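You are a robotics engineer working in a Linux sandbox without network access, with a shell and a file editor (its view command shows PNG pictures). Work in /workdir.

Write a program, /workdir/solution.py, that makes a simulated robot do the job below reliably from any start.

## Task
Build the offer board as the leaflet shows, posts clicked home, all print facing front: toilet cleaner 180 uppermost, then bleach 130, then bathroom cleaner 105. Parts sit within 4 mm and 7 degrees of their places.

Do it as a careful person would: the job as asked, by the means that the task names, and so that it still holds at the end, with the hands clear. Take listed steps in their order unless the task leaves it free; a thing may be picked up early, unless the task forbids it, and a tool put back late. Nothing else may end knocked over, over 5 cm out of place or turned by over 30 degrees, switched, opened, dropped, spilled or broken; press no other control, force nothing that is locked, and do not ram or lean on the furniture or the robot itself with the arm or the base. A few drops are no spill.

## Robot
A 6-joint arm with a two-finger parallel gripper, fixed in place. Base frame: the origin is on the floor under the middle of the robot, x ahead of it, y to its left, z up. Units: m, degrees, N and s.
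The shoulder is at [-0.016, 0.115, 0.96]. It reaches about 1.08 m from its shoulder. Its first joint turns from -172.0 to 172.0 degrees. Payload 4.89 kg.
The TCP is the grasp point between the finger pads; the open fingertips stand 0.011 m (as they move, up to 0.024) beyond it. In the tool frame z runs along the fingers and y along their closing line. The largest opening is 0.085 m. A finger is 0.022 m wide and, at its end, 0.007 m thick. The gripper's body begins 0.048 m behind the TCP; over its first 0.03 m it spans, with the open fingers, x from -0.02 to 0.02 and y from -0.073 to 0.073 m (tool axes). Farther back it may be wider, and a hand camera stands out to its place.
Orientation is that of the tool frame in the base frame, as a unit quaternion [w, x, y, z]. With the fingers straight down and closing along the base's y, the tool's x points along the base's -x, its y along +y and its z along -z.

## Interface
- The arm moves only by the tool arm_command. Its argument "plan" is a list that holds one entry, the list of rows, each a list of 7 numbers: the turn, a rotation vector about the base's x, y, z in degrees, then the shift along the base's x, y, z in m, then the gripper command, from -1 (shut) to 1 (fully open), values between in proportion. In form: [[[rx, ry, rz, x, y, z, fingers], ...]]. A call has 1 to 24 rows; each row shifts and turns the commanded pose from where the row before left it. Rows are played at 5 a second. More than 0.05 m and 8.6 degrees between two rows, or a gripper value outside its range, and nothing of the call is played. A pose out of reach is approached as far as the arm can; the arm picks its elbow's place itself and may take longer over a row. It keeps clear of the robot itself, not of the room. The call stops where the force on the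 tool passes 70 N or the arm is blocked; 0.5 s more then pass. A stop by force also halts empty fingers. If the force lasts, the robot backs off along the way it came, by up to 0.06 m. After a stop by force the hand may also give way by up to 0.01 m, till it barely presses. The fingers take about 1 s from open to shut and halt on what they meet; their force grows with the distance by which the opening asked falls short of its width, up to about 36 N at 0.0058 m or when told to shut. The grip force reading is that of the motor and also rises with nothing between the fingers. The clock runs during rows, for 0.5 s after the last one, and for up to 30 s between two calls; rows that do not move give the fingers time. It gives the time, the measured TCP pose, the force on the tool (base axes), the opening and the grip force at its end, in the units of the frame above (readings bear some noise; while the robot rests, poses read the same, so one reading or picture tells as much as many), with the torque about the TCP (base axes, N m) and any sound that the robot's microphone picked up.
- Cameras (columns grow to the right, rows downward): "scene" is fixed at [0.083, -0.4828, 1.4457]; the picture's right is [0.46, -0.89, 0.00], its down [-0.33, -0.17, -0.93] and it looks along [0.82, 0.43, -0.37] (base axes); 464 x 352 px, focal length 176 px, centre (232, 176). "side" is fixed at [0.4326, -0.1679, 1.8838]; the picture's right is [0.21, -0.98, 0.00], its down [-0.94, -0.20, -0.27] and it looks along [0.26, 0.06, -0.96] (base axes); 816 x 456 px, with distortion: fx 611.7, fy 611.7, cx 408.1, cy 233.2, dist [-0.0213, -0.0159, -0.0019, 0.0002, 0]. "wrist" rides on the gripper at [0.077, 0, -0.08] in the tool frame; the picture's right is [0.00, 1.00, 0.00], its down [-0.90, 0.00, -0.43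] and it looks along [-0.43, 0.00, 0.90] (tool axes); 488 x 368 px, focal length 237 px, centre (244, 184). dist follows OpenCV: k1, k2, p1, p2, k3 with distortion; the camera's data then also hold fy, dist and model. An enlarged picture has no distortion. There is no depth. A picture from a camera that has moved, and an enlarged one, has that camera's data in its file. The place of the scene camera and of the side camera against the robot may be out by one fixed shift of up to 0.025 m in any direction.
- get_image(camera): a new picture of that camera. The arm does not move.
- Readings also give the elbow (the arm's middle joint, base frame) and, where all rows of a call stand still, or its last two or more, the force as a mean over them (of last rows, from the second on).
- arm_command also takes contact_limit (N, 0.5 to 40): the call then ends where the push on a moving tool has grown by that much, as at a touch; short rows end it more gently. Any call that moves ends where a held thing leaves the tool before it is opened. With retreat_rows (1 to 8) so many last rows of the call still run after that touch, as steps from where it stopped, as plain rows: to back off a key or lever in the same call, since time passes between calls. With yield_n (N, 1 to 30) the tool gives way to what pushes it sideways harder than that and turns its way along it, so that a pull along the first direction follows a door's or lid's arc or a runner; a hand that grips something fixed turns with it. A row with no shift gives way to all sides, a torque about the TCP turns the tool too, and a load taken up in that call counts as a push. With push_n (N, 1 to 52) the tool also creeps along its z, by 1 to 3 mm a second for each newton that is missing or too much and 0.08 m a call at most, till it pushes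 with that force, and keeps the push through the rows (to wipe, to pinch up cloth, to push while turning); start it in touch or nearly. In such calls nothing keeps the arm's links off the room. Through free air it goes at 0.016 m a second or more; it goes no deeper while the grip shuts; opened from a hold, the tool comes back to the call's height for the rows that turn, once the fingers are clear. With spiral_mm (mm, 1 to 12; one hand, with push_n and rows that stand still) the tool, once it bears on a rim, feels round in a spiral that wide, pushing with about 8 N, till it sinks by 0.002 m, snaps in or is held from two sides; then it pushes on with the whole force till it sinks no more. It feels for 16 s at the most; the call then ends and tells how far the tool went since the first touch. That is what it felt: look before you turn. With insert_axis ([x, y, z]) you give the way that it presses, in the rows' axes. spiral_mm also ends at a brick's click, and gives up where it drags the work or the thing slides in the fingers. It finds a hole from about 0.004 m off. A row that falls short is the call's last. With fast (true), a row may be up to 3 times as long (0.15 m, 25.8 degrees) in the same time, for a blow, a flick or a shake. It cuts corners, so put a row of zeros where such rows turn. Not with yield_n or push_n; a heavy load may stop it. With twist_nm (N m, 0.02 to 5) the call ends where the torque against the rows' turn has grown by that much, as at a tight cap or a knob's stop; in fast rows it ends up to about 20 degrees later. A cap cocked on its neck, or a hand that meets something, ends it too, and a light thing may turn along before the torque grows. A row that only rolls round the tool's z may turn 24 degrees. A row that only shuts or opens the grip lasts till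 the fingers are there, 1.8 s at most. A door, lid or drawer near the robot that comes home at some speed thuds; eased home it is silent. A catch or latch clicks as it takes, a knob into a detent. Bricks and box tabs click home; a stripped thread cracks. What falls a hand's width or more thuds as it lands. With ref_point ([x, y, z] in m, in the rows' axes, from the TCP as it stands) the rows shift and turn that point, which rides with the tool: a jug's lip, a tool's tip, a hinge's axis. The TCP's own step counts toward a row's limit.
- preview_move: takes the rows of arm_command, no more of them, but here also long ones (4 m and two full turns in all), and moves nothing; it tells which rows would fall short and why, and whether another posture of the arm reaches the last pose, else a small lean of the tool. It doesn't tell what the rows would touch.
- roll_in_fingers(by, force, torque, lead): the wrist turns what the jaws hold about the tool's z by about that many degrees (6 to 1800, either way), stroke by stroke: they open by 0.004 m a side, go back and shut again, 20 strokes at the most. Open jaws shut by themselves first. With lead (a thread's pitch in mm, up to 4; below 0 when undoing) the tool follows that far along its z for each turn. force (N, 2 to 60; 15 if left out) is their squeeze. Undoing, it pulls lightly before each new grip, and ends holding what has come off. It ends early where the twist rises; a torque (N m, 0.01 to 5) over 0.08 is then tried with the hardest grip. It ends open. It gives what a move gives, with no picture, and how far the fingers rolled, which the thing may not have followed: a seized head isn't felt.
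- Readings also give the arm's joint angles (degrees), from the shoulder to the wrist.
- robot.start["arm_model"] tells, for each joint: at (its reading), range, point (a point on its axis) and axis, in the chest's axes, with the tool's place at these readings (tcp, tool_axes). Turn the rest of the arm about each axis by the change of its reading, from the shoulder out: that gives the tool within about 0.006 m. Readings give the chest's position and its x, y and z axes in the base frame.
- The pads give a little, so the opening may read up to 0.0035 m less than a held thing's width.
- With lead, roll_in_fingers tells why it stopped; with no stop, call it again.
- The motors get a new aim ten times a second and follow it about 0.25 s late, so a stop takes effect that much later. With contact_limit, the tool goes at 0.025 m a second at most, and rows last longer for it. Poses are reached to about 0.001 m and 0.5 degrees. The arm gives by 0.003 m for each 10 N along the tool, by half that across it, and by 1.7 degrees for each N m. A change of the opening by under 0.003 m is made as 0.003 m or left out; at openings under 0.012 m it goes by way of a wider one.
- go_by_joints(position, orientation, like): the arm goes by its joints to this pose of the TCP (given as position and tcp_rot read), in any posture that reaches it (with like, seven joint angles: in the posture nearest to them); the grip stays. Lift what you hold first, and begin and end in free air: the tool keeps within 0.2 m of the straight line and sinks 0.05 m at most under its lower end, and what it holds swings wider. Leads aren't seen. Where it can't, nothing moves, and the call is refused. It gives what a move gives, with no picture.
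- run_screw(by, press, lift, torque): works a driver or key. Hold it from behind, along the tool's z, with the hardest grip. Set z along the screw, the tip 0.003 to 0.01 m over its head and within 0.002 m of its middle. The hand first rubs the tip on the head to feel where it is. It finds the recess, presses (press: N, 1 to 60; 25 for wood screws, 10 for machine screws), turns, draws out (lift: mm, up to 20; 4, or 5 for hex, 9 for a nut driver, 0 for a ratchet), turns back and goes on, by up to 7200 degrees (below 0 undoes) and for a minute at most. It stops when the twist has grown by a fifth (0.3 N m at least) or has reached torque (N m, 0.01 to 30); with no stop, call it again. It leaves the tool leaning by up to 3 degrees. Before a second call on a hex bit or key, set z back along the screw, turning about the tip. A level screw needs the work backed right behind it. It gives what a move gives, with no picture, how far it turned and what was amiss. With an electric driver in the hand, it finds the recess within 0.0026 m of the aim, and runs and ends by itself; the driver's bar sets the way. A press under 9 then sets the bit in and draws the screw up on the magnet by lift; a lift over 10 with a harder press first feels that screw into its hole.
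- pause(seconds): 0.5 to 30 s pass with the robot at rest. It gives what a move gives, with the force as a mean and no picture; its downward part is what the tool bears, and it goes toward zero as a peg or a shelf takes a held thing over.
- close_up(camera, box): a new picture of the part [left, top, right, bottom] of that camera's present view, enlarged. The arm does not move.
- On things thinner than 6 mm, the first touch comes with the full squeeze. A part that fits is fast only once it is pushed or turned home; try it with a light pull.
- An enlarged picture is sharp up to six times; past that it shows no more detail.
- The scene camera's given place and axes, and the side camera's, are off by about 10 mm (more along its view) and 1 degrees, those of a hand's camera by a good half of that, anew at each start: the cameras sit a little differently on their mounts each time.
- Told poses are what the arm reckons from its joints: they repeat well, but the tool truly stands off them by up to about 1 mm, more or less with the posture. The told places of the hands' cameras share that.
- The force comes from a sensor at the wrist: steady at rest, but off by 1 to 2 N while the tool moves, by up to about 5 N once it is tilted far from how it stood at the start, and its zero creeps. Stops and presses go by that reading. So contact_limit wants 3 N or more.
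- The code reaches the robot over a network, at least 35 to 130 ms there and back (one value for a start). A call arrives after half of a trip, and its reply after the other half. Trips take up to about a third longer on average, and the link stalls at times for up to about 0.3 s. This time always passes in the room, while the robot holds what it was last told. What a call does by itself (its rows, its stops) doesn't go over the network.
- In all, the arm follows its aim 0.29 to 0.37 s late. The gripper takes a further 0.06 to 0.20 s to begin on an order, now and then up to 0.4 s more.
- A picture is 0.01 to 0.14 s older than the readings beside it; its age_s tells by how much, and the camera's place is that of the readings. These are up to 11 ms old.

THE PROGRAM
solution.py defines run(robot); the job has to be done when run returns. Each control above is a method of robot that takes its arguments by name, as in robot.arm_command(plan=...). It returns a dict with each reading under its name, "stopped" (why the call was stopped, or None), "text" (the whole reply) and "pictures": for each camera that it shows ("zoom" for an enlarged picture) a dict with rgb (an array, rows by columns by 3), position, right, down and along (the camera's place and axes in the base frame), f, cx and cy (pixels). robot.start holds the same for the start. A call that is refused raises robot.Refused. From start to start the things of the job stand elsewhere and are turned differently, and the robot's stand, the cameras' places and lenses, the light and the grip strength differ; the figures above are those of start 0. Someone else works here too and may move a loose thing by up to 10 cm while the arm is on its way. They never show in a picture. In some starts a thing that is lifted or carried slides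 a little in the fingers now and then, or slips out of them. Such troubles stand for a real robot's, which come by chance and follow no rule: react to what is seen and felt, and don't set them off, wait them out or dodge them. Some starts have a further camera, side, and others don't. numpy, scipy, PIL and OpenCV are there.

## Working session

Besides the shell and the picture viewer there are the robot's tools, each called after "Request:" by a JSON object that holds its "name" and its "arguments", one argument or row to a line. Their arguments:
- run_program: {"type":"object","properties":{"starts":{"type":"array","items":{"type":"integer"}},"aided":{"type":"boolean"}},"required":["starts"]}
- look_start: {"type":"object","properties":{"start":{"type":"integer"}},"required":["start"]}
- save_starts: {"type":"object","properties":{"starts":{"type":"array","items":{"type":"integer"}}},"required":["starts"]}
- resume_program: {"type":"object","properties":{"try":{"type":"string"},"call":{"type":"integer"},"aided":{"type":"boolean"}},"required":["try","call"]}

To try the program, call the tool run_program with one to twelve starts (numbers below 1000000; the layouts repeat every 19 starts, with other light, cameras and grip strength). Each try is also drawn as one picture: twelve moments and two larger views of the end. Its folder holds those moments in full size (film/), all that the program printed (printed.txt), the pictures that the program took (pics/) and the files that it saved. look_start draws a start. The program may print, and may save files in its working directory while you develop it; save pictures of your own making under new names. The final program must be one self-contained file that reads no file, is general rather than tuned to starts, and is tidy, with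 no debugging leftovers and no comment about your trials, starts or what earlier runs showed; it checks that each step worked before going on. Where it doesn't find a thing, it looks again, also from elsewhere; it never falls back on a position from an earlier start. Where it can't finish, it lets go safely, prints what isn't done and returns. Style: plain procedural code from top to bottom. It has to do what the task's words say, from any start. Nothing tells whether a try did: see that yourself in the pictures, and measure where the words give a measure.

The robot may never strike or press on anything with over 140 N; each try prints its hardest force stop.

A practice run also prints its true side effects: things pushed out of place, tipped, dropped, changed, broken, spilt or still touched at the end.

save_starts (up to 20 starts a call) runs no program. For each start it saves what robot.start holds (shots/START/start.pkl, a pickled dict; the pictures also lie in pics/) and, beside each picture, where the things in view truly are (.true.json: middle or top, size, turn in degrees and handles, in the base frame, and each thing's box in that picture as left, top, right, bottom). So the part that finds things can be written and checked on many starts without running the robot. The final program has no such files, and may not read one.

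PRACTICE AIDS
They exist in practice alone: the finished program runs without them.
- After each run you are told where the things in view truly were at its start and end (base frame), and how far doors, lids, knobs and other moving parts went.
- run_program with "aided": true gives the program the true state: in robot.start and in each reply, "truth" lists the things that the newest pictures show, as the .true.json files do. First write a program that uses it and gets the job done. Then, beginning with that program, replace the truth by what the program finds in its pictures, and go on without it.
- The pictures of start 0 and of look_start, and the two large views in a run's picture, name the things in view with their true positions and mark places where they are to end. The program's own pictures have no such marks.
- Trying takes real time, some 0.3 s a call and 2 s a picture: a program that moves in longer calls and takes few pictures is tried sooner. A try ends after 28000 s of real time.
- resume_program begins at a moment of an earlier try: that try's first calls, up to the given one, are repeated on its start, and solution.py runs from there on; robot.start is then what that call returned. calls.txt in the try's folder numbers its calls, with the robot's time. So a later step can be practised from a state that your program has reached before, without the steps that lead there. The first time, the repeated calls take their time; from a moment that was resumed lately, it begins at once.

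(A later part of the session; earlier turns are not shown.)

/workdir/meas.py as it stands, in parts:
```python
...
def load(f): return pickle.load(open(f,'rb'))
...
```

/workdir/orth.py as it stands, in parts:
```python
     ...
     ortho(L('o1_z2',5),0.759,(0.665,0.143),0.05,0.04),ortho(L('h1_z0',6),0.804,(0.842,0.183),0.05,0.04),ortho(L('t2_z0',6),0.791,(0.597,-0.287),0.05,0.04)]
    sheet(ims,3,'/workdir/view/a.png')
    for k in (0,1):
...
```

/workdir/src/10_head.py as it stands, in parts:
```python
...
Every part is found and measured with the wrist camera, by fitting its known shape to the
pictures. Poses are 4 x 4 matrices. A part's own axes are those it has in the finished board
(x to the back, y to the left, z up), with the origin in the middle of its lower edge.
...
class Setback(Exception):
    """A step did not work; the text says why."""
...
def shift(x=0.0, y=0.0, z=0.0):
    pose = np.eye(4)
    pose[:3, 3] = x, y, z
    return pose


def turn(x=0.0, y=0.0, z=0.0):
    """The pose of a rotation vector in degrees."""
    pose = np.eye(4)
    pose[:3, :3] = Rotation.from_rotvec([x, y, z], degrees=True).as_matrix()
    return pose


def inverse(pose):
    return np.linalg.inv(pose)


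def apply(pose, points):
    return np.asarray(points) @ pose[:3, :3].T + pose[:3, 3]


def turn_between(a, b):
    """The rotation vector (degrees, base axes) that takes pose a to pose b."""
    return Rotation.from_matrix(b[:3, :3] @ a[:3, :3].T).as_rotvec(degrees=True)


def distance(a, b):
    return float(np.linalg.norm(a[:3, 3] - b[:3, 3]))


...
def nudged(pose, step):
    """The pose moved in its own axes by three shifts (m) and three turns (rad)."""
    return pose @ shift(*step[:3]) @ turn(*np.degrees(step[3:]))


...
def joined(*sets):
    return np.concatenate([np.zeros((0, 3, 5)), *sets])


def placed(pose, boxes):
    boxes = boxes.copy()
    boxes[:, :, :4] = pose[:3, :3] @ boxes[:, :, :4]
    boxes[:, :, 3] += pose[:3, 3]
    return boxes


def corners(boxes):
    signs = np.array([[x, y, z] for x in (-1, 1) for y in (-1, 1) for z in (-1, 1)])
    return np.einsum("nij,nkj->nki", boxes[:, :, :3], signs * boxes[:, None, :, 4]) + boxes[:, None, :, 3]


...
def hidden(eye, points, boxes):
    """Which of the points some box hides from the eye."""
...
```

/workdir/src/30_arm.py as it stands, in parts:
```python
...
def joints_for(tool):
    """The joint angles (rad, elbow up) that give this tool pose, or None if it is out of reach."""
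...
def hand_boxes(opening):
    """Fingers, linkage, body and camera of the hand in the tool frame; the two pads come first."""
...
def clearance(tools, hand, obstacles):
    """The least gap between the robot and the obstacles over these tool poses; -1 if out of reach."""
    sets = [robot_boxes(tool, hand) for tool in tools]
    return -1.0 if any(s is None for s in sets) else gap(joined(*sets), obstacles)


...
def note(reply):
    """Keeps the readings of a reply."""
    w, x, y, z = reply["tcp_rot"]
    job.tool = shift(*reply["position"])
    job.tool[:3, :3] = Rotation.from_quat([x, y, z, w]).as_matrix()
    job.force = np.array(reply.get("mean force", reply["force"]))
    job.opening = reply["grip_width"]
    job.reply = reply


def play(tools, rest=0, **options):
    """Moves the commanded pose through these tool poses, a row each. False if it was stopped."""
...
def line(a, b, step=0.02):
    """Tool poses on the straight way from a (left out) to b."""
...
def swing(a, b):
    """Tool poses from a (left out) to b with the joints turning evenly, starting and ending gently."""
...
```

```bash
cd /workdir; cat > src/20_shapes.py <<'E'
# ---------------------------------------------------------------- the kit

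def outline(points):
    points = np.array(points, float)
    return np.stack([points, np.roll(points, -1, 0)], 1)


def level_outline(half_x, half_y, z, x=0.0, y=0.0):
    return outline([(x + i * half_x, y + j * half_y, z) for i, j in ((-1, -1), (1, -1), (1, 1), (-1, 1))])


def box_edges(boxes):
    pairs = [(i, i | bit) for i in range(8) for bit in (1, 2, 4) if not i & bit]
    return corners(boxes)[:, pairs].reshape(-1, 2, 3)


def shape(boxes, *edges):
    """Solid boxes, which hide and collide, and the edges that show in pictures."""
    points = corners(boxes).reshape(-1, 3)
    return SimpleNamespace(boxes=boxes, edges=np.concatenate(edges), middle=(points.min(0) + points.max(0)) / 2)


POST_Y = (0.111, -0.111)
POST_LENGTH = 0.2145
SOCKET_DEPTH = 0.018
PANEL_HEIGHT = 0.05
SLOT_X, SLOT_Y = -0.0212, (-0.002, -0.036, -0.070)
LEDGE_TOP, SLOT_FLOOR = 0.010, 0.002
HEADER_TOP, STAR_DEPTH = 0.053, 0.012
CAP_DEPTH = 0.012


def base_shape():
    """The base, with its origin on top, midway between the sockets."""
    slab = box(-0.05, 0.04, -0.14, 0.14, -0.02, 0)
    return shape(slab, box_edges(slab), *[level_outline(0.0093, 0.0133, 0, y=y) for y in POST_Y])


def post_shape():
    bar = box(-0.008, 0.008, -0.012, 0.012, 0, POST_LENGTH)
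    grooves = box_edges(box(-0.0023, 0.0023, -0.012, 0.012, 0.02, POST_LENGTH - 0.005))
    return shape(bar, [e for e in box_edges(bar) if e[:, 2].min() < 0.1],
                 [e for e in grooves if e[0, 2] != e[1, 2]], level_outline(0.0028, 0.0011, POST_LENGTH),
                 *[level_outline(0.00165, 0.012, POST_LENGTH, x=x) for x in (-0.00635, 0.00635)])


def panel_shape():
    boxes = joined(box(-0.002, 0.002, -0.1075, 0.1075, 0, PANEL_HEIGHT),
                   box(-0.028, -0.002, -0.092, 0.092, 0, LEDGE_TOP))
    return shape(boxes, box_edges(boxes), *[level_outline(0.0035, 0.0147, LEDGE_TOP, SLOT_X, y) for y in SLOT_Y])


def header_shape():
    boxes = joined(box(-0.002, 0.002, -0.1075, 0.1075, 0, 0.04), box(-0.007, 0.007, -0.016, 0.016, 0.039, HEADER_TOP))
    return shape(boxes, box_edges(boxes), level_outline(0.0035, 0.0095, HEADER_TOP))


def tile_shape():
    plate = box(-0.002, 0.002, -0.013, 0.013, 0, 0.04)
    return shape(plate, box_edges(plate))


def cap_shape():
    block = box(-0.012, 0.012, -0.016, 0.016, 0, 0.016)
    return shape(block, box_edges(block), level_outline(0.0095, 0.0135, 0))


def star_shape():
    square = box(-0.002, 0.002, -0.0208, 0.0208, -0.0208, 0.0208)
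    boxes = joined(*[placed(shift(z=0.044) @ turn(x=a), square) for a in (15, 45, 75)],
                   box(-0.002, 0.002, -0.008, 0.008, 0, 0.03))
    rim = [((0.024 if k % 2 else 0.03) * np.sin(k * np.pi / 12),
            0.044 + (0.024 if k % 2 else 0.03) * np.cos(k * np.pi / 12)) for k in range(-10, 11)]
    rim += [(0.008, 0.0205), (0.008, 0.0), (-0.008, 0.0), (-0.008, 0.0205)]
    return shape(boxes, *[outline([(x, y, z) for y, z in rim]) for x in (-0.002, 0.002)],
                 [[(-0.002, y, z), (0.002, y, z)] for y, z in rim])


SHAPES = {"base": base_shape(), "post": post_shape(), "panel": panel_shape(), "header": header_shape(),
          "tile": tile_shape(), "cap": cap_shape(), "star": star_shape()}


E
cat > src/40_fit.py <<'E'
# ---------------------------------------------------------------- pictures and fitting shapes to them

def camera_pose(picture):
    pose = shift(*picture["position"])
    pose[:3, :3] = Rotation.from_matrix(np.c_[picture["right"], picture["down"], picture["along"]]).as_matrix()
    return pose


def as_view(picture):
    """A wrist picture with the tool pose and the finger opening at which it was taken."""
    rgb = np.asarray(picture["rgb"])
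    return SimpleNamespace(rgb=rgb, image=np.sqrt(rgb.astype(np.float32) * 255), f=picture["f"],
                           centre=np.array([picture["cx"] - 0.5, picture["cy"] - 0.5]),
                           tool=camera_pose(picture) @ inverse(job.told_mount), opening=job.opening)


def project(view, points, mount=None):
    """Pixels and depths of points."""
    local = apply(inverse(view.tool @ (job.mount if mount is None else mount)), points)
    return view.centre + view.f * local[..., :2] / np.maximum(local[..., 2:], 0.01), local[..., 2]


def eye_of(view):
    return (view.tool @ job.mount)[:3, 3]


def on_level(view, pixels, z):
    """Where the rays of these pixels meet a level plane."""
    flat = (np.asarray(pixels) - view.centre) / view.f
    rays = np.concatenate([flat, np.ones_like(flat[..., :1])], -1) @ (view.tool @ job.mount)[:3, :3].T
    return eye_of(view) + rays * (z - eye_of(view)[2]) / np.minimum(rays[..., 2:], -0.01)


def in_picture(view, pixels, border=0):
    return np.all((pixels >= border) & (pixels <= np.array(view.rgb.shape[1::-1]) - 1 - border), -1)


def snap(points=None, margin=0.01):
    """A wrist picture, enlarged to the part of it that holds the points."""
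    height, width = job.lens.rgb.shape[:2]
    size = np.array([width, height], float)
    low, span = np.zeros(2), size
    if points is not None:
        job.lens.tool = job.tool
        pixels, depths = project(job.lens, np.reshape(points, (-1, 3)))
        pad = job.lens.f * margin / np.maximum(depths, 0.05)[:, None]
        first, last = np.clip((pixels - pad).min(0), 0, size), np.clip((pixels + pad).max(0), 0, size)
        span = size * np.clip(((last - first) / size).max(), 1 / 6, 1)
        low = np.clip((first + last - span) / 2, 0, size - span)
    reply = job.robot.close_up(camera="wrist", box=[*low.tolist(), *(low + span).tolist()])
    return as_view(reply["pictures"]["zoom"])


def edge_points(model, pose, view, blockers):
    """Points (in the part's axes) on the edges that show, their picture normals and their weights."""
    depth = max(project(view, apply(pose, model.middle))[1], 0.08)
    ways = model.edges[:, 1] - model.edges[:, 0]
    counts = np.clip(np.linalg.norm(ways, axis=1) * view.f / depth / 7, 3, 150).astype(int)
    edge = np.repeat(np.arange(len(counts)), counts)
    shares = np.concatenate([(np.arange(n) + 1) / (n + 1) for n in counts])
    points = model.edges[edge, 0] + shares[:, None] * ways[edge]
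    world = apply(pose, points)
    pixels, depths = project(view, world)
    along = project(view, apply(pose, points + 1e-3 * ways[edge]))[0] - pixels
    length = np.linalg.norm(along, axis=1)
    keep = np.nonzero(in_picture(view, pixels, 5) & (depths > 0.03) & (length > 0.005))[0]
    solids = joined(placed(pose, model.boxes), blockers, placed(view.tool, hand_boxes(view.opening)[:-2]))
    keep = keep[~hidden(eye_of(view), world[keep], solids)]
    keep = keep[::1 + len(keep) // 450]
    normals = along[keep, ::-1] * (-1, 1) / length[keep, None]
    per_edge = np.bincount(edge[keep], minlength=len(counts))[edge[keep]]
    return points[keep], normals, per_edge ** -0.5


def colour_steps(view, pixels, normals, reach):
    """The offsets (px) and strengths (0 to 1) of the clearest colour steps along each normal."""
    offsets = np.arange(-reach - 3, reach + 4, dtype=np.float32)
    tangents = normals[:, ::-1] * (1, -1)
    profile = 0
    for side in (-2, -1, 0, 1, 2):
        grid = ((pixels + side * tangents)[:, None] + offsets[:, None] * normals[:, None]).astype(np.float32)
        profile = profile + cv2.remap(view.image, grid, None, cv2.INTER_LINEAR, borderMode=cv2.BORDER_REPLICATE) / 5
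    slope = np.linalg.norm(gaussian_filter1d(profile, 0.9, axis=1, order=1), axis=2)
    noise = max(np.percentile(slope, 25), 0.25)
    before, here, after = slope[:, 2:-4], slope[:, 3:-3], slope[:, 4:-2]
    peaks = np.where((here > before) & (here >= after), np.maximum(here - 2.5 * noise, 0), 0)
    places = offsets[3:-3] + 0.5 * (before - after) / np.minimum(before - 2 * here + after, -1e-6)
    best = np.argsort(-peaks, axis=1)[:, :7]
    peaks = np.take_along_axis(peaks, best, 1)
    return np.take_along_axis(places, best, 1), peaks / (peaks + 2.5 * noise + 0.5)


def fit_shape(model, pose, views, doubt, blockers=joined(), pivot=None):
    """Moves a shape till its edges lie on the colour steps of the views.

    doubt holds the expected errors of the pose: three shifts (mm) and three turns (degrees) about
    the pivot frame, by default level at the part's middle. The result has the pose, the share of
    the shown edges that found a step (support) and the matches for each view.
    """
    pivot = shift(*apply(pose, model.middle)) if pivot is None else pivot
    sigma = np.r_[np.array(doubt[:3]) / 1000, np.radians(doubt[3:])]
    held_at = inverse(pivot) @ pose
    random, state = np.random.default_rng(0), np.zeros(6)
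    result = SimpleNamespace(pose=pose, support=0.0, matches=[], shown=0.0)
    for breadth, tries in ((1.0, 160), (0.3, 40), (0.05, 1)):
        pose = nudged(pivot, state * sigma) @ held_at
        rows, sampled = [], []
        for view in views:
            points, normals, weights = edge_points(model, pose, view, blockers)
            if len(points) < 3:
                continue
            pixels, depths = project(view, apply(pose, points))
            moved = [apply(nudged(pivot, (state + 0.01 * e) * sigma) @ held_at, points) for e in np.eye(6)]
            slopes = ((project(view, np.array(moved))[0] - pixels) * normals).sum(2).T / 0.01
            spread = np.linalg.norm(slopes, axis=1) * breadth
            reach = int(np.clip(2.5 * np.percentile(spread, 90) + 4, 6, 60))
            blur = np.maximum(0.8, (0.00015 if len(views) > 1 else 0.00005) * view.f / depths)
            rows.append((slopes, weights, blur, spread, *colour_steps(view, pixels, normals, reach)))
            sampled.append((view, points, pixels, normals))
        if not rows:
            return result
        slopes, weights, blur, spread, places, strengths = map(np.concatenate, zip(*rows))
        steps = random.normal(size=(tries, 6)) * breadth * np.linspace(0, 1.3, tries)[:, None]
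        for k, loose in enumerate((0.3, 0.2, 0.12, 0.07, 0.04, 0.02, 0.01, 0, 0, 0)):
            width = blur + loose * spread
            misses = places - (steps @ slopes.T)[:, :, None]
            fits = strengths * np.exp(-0.5 * (misses / width[:, None]) ** 2)
            nearest = fits.argmax(2)[:, :, None]
            fits, misses = np.take_along_axis(fits, nearest, 2)[..., 0], np.take_along_axis(misses, nearest, 2)[..., 0]
            scores = fits @ weights - 0.5 * ((state + steps) ** 2).sum(1)
            order = np.argsort(-scores)[:max(1, len(steps) * 2 // 3) if k > 1 else None]
            steps, fits, misses = steps[order], fits[order], misses[order]
            pull = (fits * weights / width ** 2)[:, :, None] * slopes
            normal = pull.transpose(0, 2, 1) @ slopes + np.eye(6)
            steps = steps + np.linalg.solve(normal, ((pull * misses[:, :, None]).sum(1) - state - steps)[..., None])[..., 0]
        state = state + steps[0]
    result.pose = nudged(pivot, state * sigma) @ held_at
    result.support, result.shown = float(fits[0] @ weights / weights.sum()), float(weights.sum())
    found = misses[0] + slopes @ steps[0]
    for view, points, pixels, normals in sampled:
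        count = len(points)
        good = fits[0, :count] > 0.3
        result.matches.append((view, points[good], (pixels + found[:count, None] * normals)[good], normals[good]))
        found, fits = found[count:], fits[:, count:]
    return result


E
cat > off.py <<'E'
import glob,pickle,time,sys
exec(''.join(open(f).read() for f in sorted(glob.glob('/workdir/src/[0-8]*.py'))))
np.set_printoptions(suppress=True,linewidth=170,precision=4)
def told_mount():
    M=shift(0.077,0,-0.08); a=np.radians(25.455)
    M[:3,:3]=np.c_[[0,1,0],[-np.cos(a),0,-np.sin(a)],[-np.sin(a),0,np.cos(a)]]
    return M
job.told_mount=told_mount(); job.mount=job.told_mount.copy()
def oldview(f):
    p=pickle.load(open(f,'rb')); job.opening=p['grip']; return as_view(p)
def overlay(view,items,k=1,blockers=joined()):
    im=cv2.resize(view.rgb[:,:,::-1],None,fx=k,fy=k,interpolation=cv2.INTER_CUBIC)
    for model,T in items:
        pts,_,_=edge_points(model,T,view,blockers)
        for u in project(view,apply(T,pts))[0]: cv2.circle(im,tuple(map(int,((u+.5)*k-.5)*16)),12,(255,0,255),-1,cv2.LINE_AA,4)
    return im
def sheet(ims,cols,f='/workdir/view/a.png'):
    while len(ims)%cols: ims=ims+[ims[0]*0]
    cv2.imwrite(f,np.vstack([np.hstack(ims[i:i+cols]) for i in range(0,len(ims),cols)]))
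def fmt(T): return f"{(T[:3,3]*1000).round(2)} {turn_between(np.eye(4),T).round(2)}"
E
cat > /tmp/t.py <<'E'
exec(open('/workdir/off.py').read())
job.mount=nudged(job.told_mount,np.load('/workdir/cal0.npy')[6:])
V=lambda r,*n:[oldview(f'/workdir/runs/00{r}_start0/{x}.pkl') for x in n]
rng=np.random.default_rng(1); ims=[]
for kind,T,vs in [('base',shift(0.761,-0.102,0.769),V(4,'b0_L','b3_R','b1_full')),('panel',shift(0.685,0.183,0.749),V(5,'o0_z0','o1_z1','o2_z0')),
  ('header',shift(0.842,0.183,0.751),V(6,'h0_z0','h0_z1','h1_z0')),('star',shift(0.612,-0.102,0.751),V(6,'s0_z0','s1_z0','s2_z0')),('tile',shift(0.597,-0.287,0.751),V(6,'t1_z0','t2_z0')),
  ('post',shift(0.822,-0.327,0.751),V(6,'p1_z0','p2_z0','p1_z2')),('cap',shift(0.85,0.029,0.749)@turn(z=49),V(6,'c0_z0','h0_z1'))]:
    for k in range(3):
        t=time.time(); T0=shift(*rng.normal(size=3)*0.002)@T@turn(z=rng.normal()*2)
        r=fit_shape(SHAPES[kind],T0,vs,(3,3,3,1,1,3)); print(kind,fmt(r.pose),round(r.support,2),round(r.shown),round(time.time()-t,2))
    ims+=[overlay(v,[(SHAPES[kind],r.pose)]) for v in vs[:2]]
sheet(ims,4)
E
python3 /tmp/t.py
```

```text
base [ 761.19 -102.28  769.63] [-0.19  0.42  0.21] 0.79 96 0.07
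base [ 761.19 -102.29  769.63] [-0.19  0.42  0.22] 0.78 96 0.06
base [ 761.19 -102.3   769.64] [-0.18  0.43  0.22] 0.78 96 0.06
panel [684.17 182.87 748.35] [-0.01 -0.06  0.12] 0.45 203 0.13
panel [684.16 182.88 748.38] [ 0.   -0.05  0.13] 0.45 205 0.11
panel [684.17 182.87 748.36] [-0.01 -0.06  0.12] 0.45 203 0.11
header [841.1  179.9  749.32] [0.77 0.19 0.31] 0.44 141 0.08
header [841.18 183.14 749.37] [0.26 0.08 0.15] 0.66 129 0.07
header [841.18 183.15 749.37] [0.27 0.08 0.15] 0.66 129 0.07
star [ 611.03 -102.25  749.51] [-0.09  0.21 -0.  ] 0.57 245 0.05
star [ 611.03 -102.24  749.5 ] [-0.06  0.21 -0.  ] 0.57 245 0.06
star [ 611.03 -102.26  749.51] [-0.12  0.22 -0.  ] 0.57 245 0.06
tile [ 595.99 -287.37  750.32] [-0.6   0.16  0.12] 0.71 67 0.03
tile [ 596.   -287.39  750.33] [-0.64  0.15  0.12] 0.72 67 0.03
tile [ 595.99 -287.4   750.29] [-0.63  0.16  0.13] 0.71 67 0.03
post [ 821.77 -327.23  751.54] [-0.07 -0.2   0.06] 0.66 140 0.07
post [ 821.77 -327.23  751.54] [-0.08 -0.2   0.1 ] 0.66 140 0.07
post [ 821.76 -327.24  751.56] [-0.08 -0.2   0.08] 0.66 140 0.07
cap [849.29  28.91 747.79] [-0.25  0.08 49.15] 0.48 63 0.03
cap [850.1   28.76 746.25] [ 0.19 -0.8  49.97] 0.53 64 0.03
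cap [850.1   28.75 746.25] [ 0.12 -0.68 49.98] 0.52 64 0.03
```

View /workdir/view/a.png

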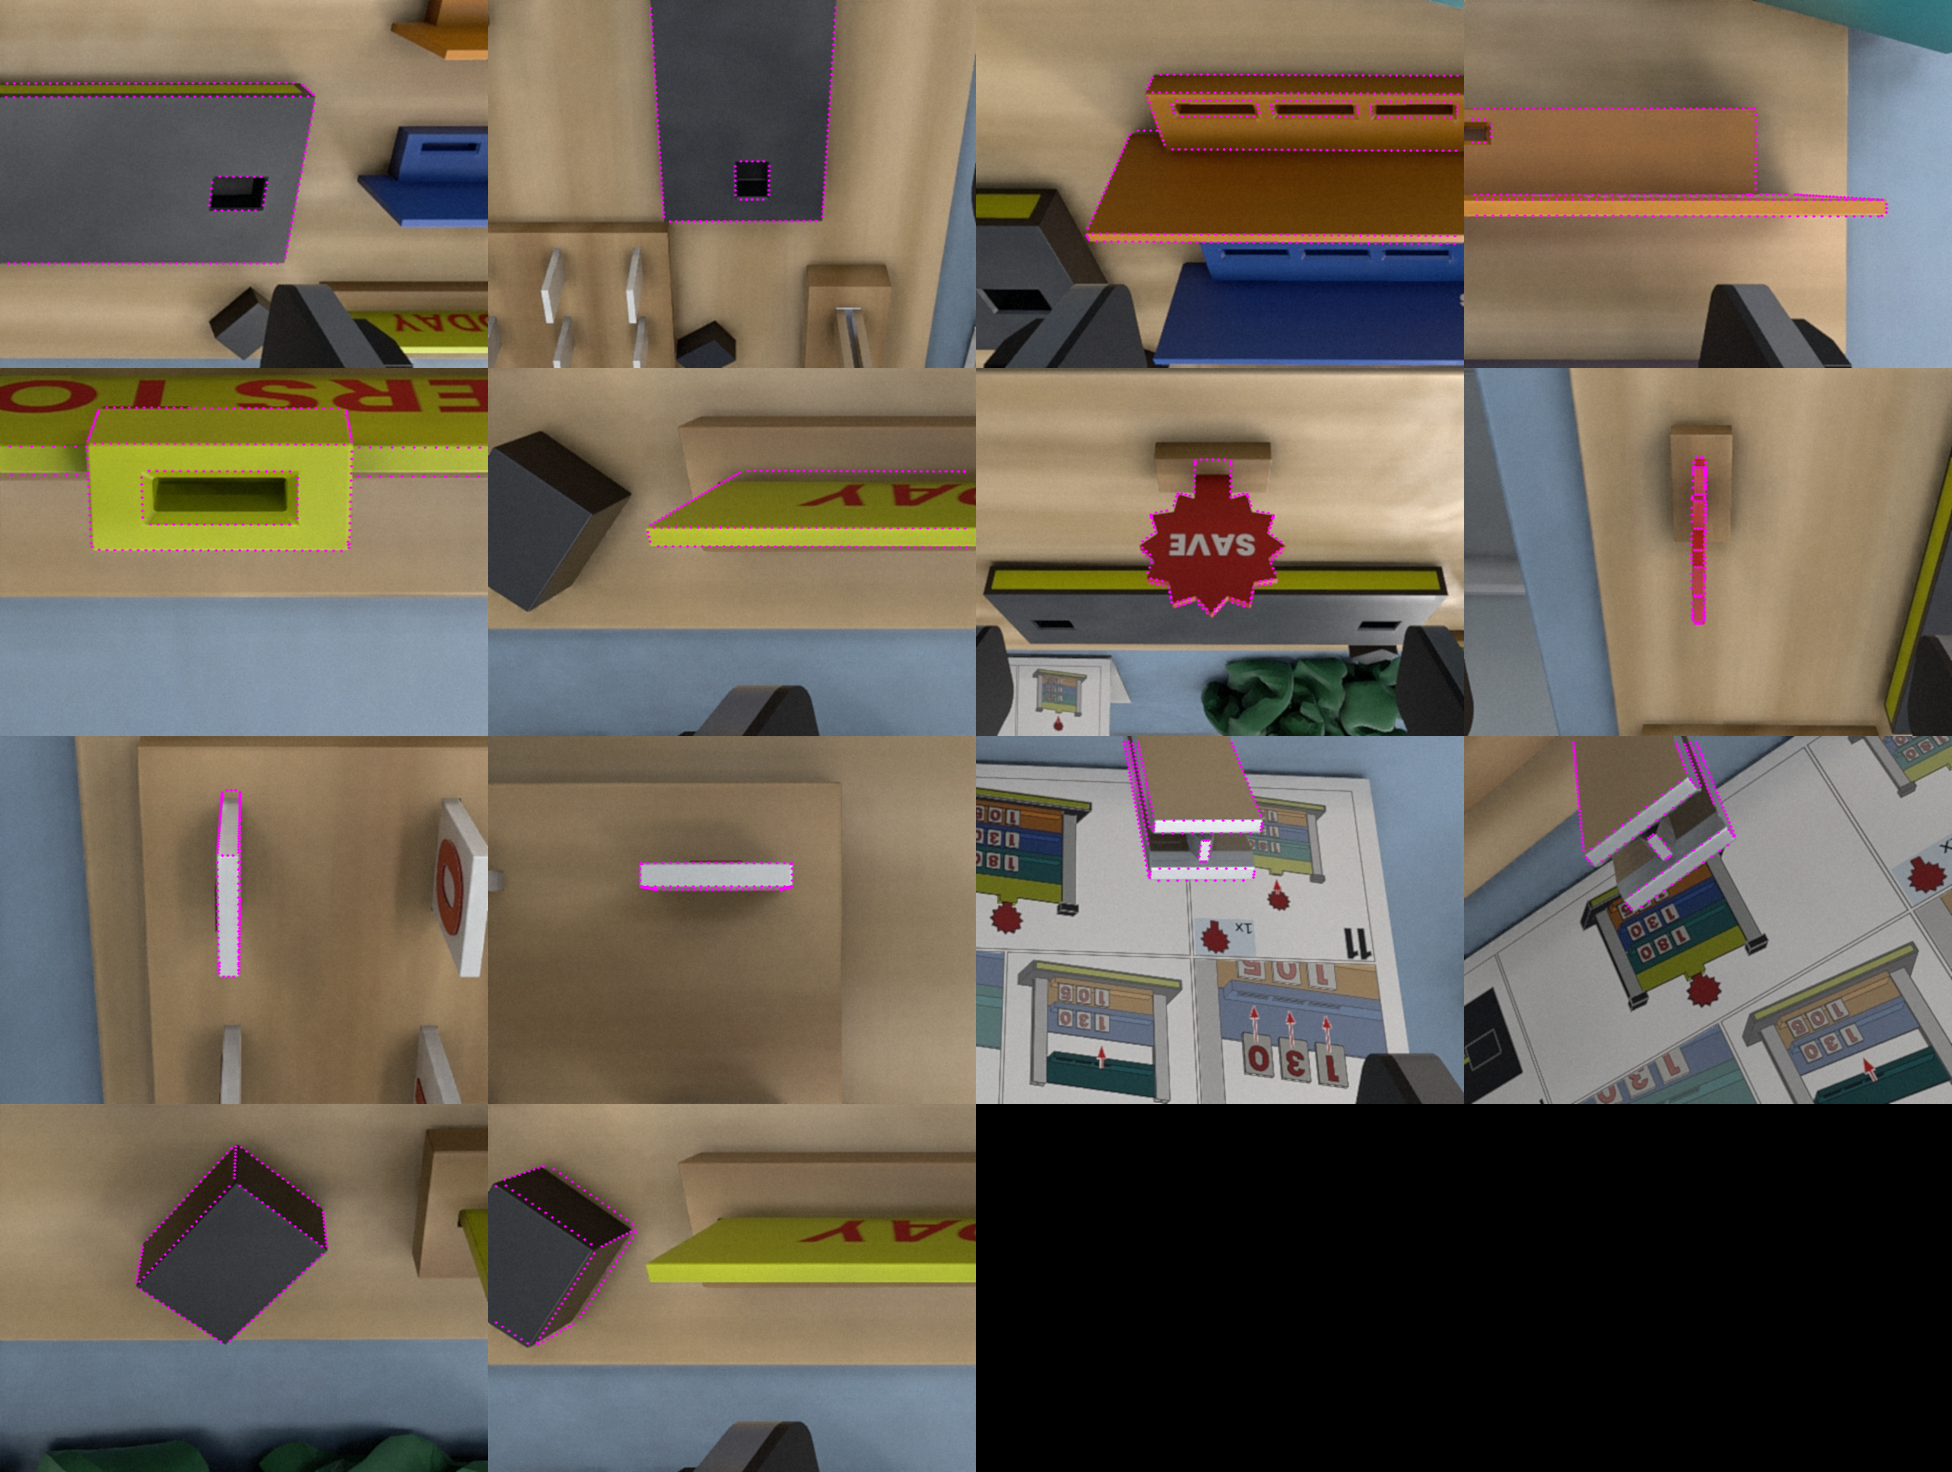

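```bash
cd /workdir; sed -i 's/((1.0, 160), (0.3, 40), (0.05, 1))/((1.0, 400), (0.3, 60), (0.05, 1))/' src/40_fit.py
cat > src/35_route.py <<'E'
def lifted(tool, height, back):
    """The tool pose raised and drawn back toward the robot, further back if reach demands it."""
    inward = np.r_[SHOULDER[:2] - tool[:2, 3], 0]
    for extra in np.arange(0, 0.2, 0.02):
        pose = shift(*(inward / np.linalg.norm(inward) * (back + extra) + height * UP)) @ tool
        if joints_for(pose) is not None:
            return pose
    return tool


def route(start, goal, hand, obstacles):
    """Tool poses that lead clear of the obstacles: up, across and down. None if there is no way."""
    tight = [min(0.012, clearance([end], hand, obstacles) - 0.001) for end in (start, goal)]
    for wanted in (0.025, 0.008):
        for level in np.arange(0.0, 0.4, 0.03):
            for back in (0.0, 0.1):
                top = min(start[2, 3], goal[2, 3]) + level
                first, last = [lifted(end, max(top - end[2, 3], 0), back) for end in (start, goal)]
                across = swing(first, last)
                if across is None or clearance(across, hand, obstacles) < wanted:
                    continue
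                rise = line(start, first, 0.03) if distance(start, first) > 0.001 else []
                fall = line(last, goal, 0.03) if distance(last, goal) > 0.001 else []
                if all(clearance(leg, hand, obstacles) >= room for leg, room in zip((rise, fall), tight) if leg):
                    return rise + across + fall
    return None


def carried_boxes():
    hand = hand_boxes(job.opening)
    return hand if job.held is None else joined(hand, placed(job.in_hand, job.held.shape.boxes))


def travel(goal):
    """Takes the hand, with what it holds, through free air to the goal."""
    if distance(job.aim, job.tool) > 0.002:
        job.aim = job.tool
    path = route(job.aim, goal, carried_boxes(), obstacles())
    if path is None:
        raise Setback("there is no free way for the arm")
    if not play(path, rest=2):
        raise Setback("the arm was stopped on its way")


def viewpoint(target, yaw, slope, span, offset=12):
    """The tool pose whose camera sees the target from this far, along this heading and slope."""
    eye = apply(shift(*target) @ turn(z=yaw) @ turn(y=-slope), span * UP)
    axes = turn(z=yaw) @ turn(y=offset - slope) @ DOWNWARD
    return shift(*(eye - apply(axes, job.mount[:3, 3]))) @ axes


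E
cat > /tmp/collect.py <<'E'
import pickle
def obstacles(): return job.obs
def run(robot):
    job.robot=robot; note(robot.start); job.aim=job.tool; job.asked_opening=FULL_OPENING; job.held=None
    pic=robot.start['pictures']['wrist']
    job.told_mount=inverse(job.tool)@camera_pose(pic); job.mount=job.told_mount.copy(); job.lens=as_view(pic)
    job.obs=box(0.3,1.2,-0.8,0.8,0,0.98)
    V={}
    travel(shift(0.42,0,1.25)@turn(y=-15)@DOWNWARD); V['over']=snap()
    tr=robot.get_image(camera='side')['truth']
    th=tr if isinstance(tr,list) else tr['things']
    st=[t for t in th if t['name']=='red star']
    if not st:
        tr=robot.get_image(camera='wrist')['truth']; th=tr if isinstance(tr,list) else tr['things']; st=[t for t in th if t['name']=='red star']
    B=shift(st[0]['centre'][0]+0.15,st[0]['centre'][1],0.769)
    for i,(yaw,slope) in enumerate([(0,40),(-85,15),(0,5),(85,15)]):
        T=viewpoint(B[:3,3],yaw,slope,0.37)
        if joints_for(T) is None: print('far',i); T=lifted(T,0,0)
        travel(T); V[f'cal{i}']=snap(corners(placed(B,SHAPES['base'].boxes)),0.015)
    for i,(y,slope) in enumerate([(0.28,10),(0,10),(-0.28,10),(-0.28,40),(0,40),(0.28,40)]):
        c=apply(B,[-0.05,y,-0.02]); T=viewpoint(c,0,slope,0.48,9)
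        if joints_for(T) is None: print('far s',i); T=lifted(T,0,0)
        travel(T); V[f's{i}']=snap(c+np.array([[-0.2,0,0],[0.2,0,0]]),0.0)
    for v in V.values(): del v.image
    pickle.dump(dict(V=V,B=B,told=job.told_mount),open('data.pkl','wb'))
    print(fmt(job.told_mount),pic['f'],pic['rgb'].shape,'dist' in pic,list(robot.start['pictures']))
def fmt(T): return f"{(T[:3,3]*1000).round(2)} {turn_between(np.eye(4),T).round(2)}"
E
cat src/[0-4]*.py /tmp/collect.py > solution.py
```

```text
(no output)
```

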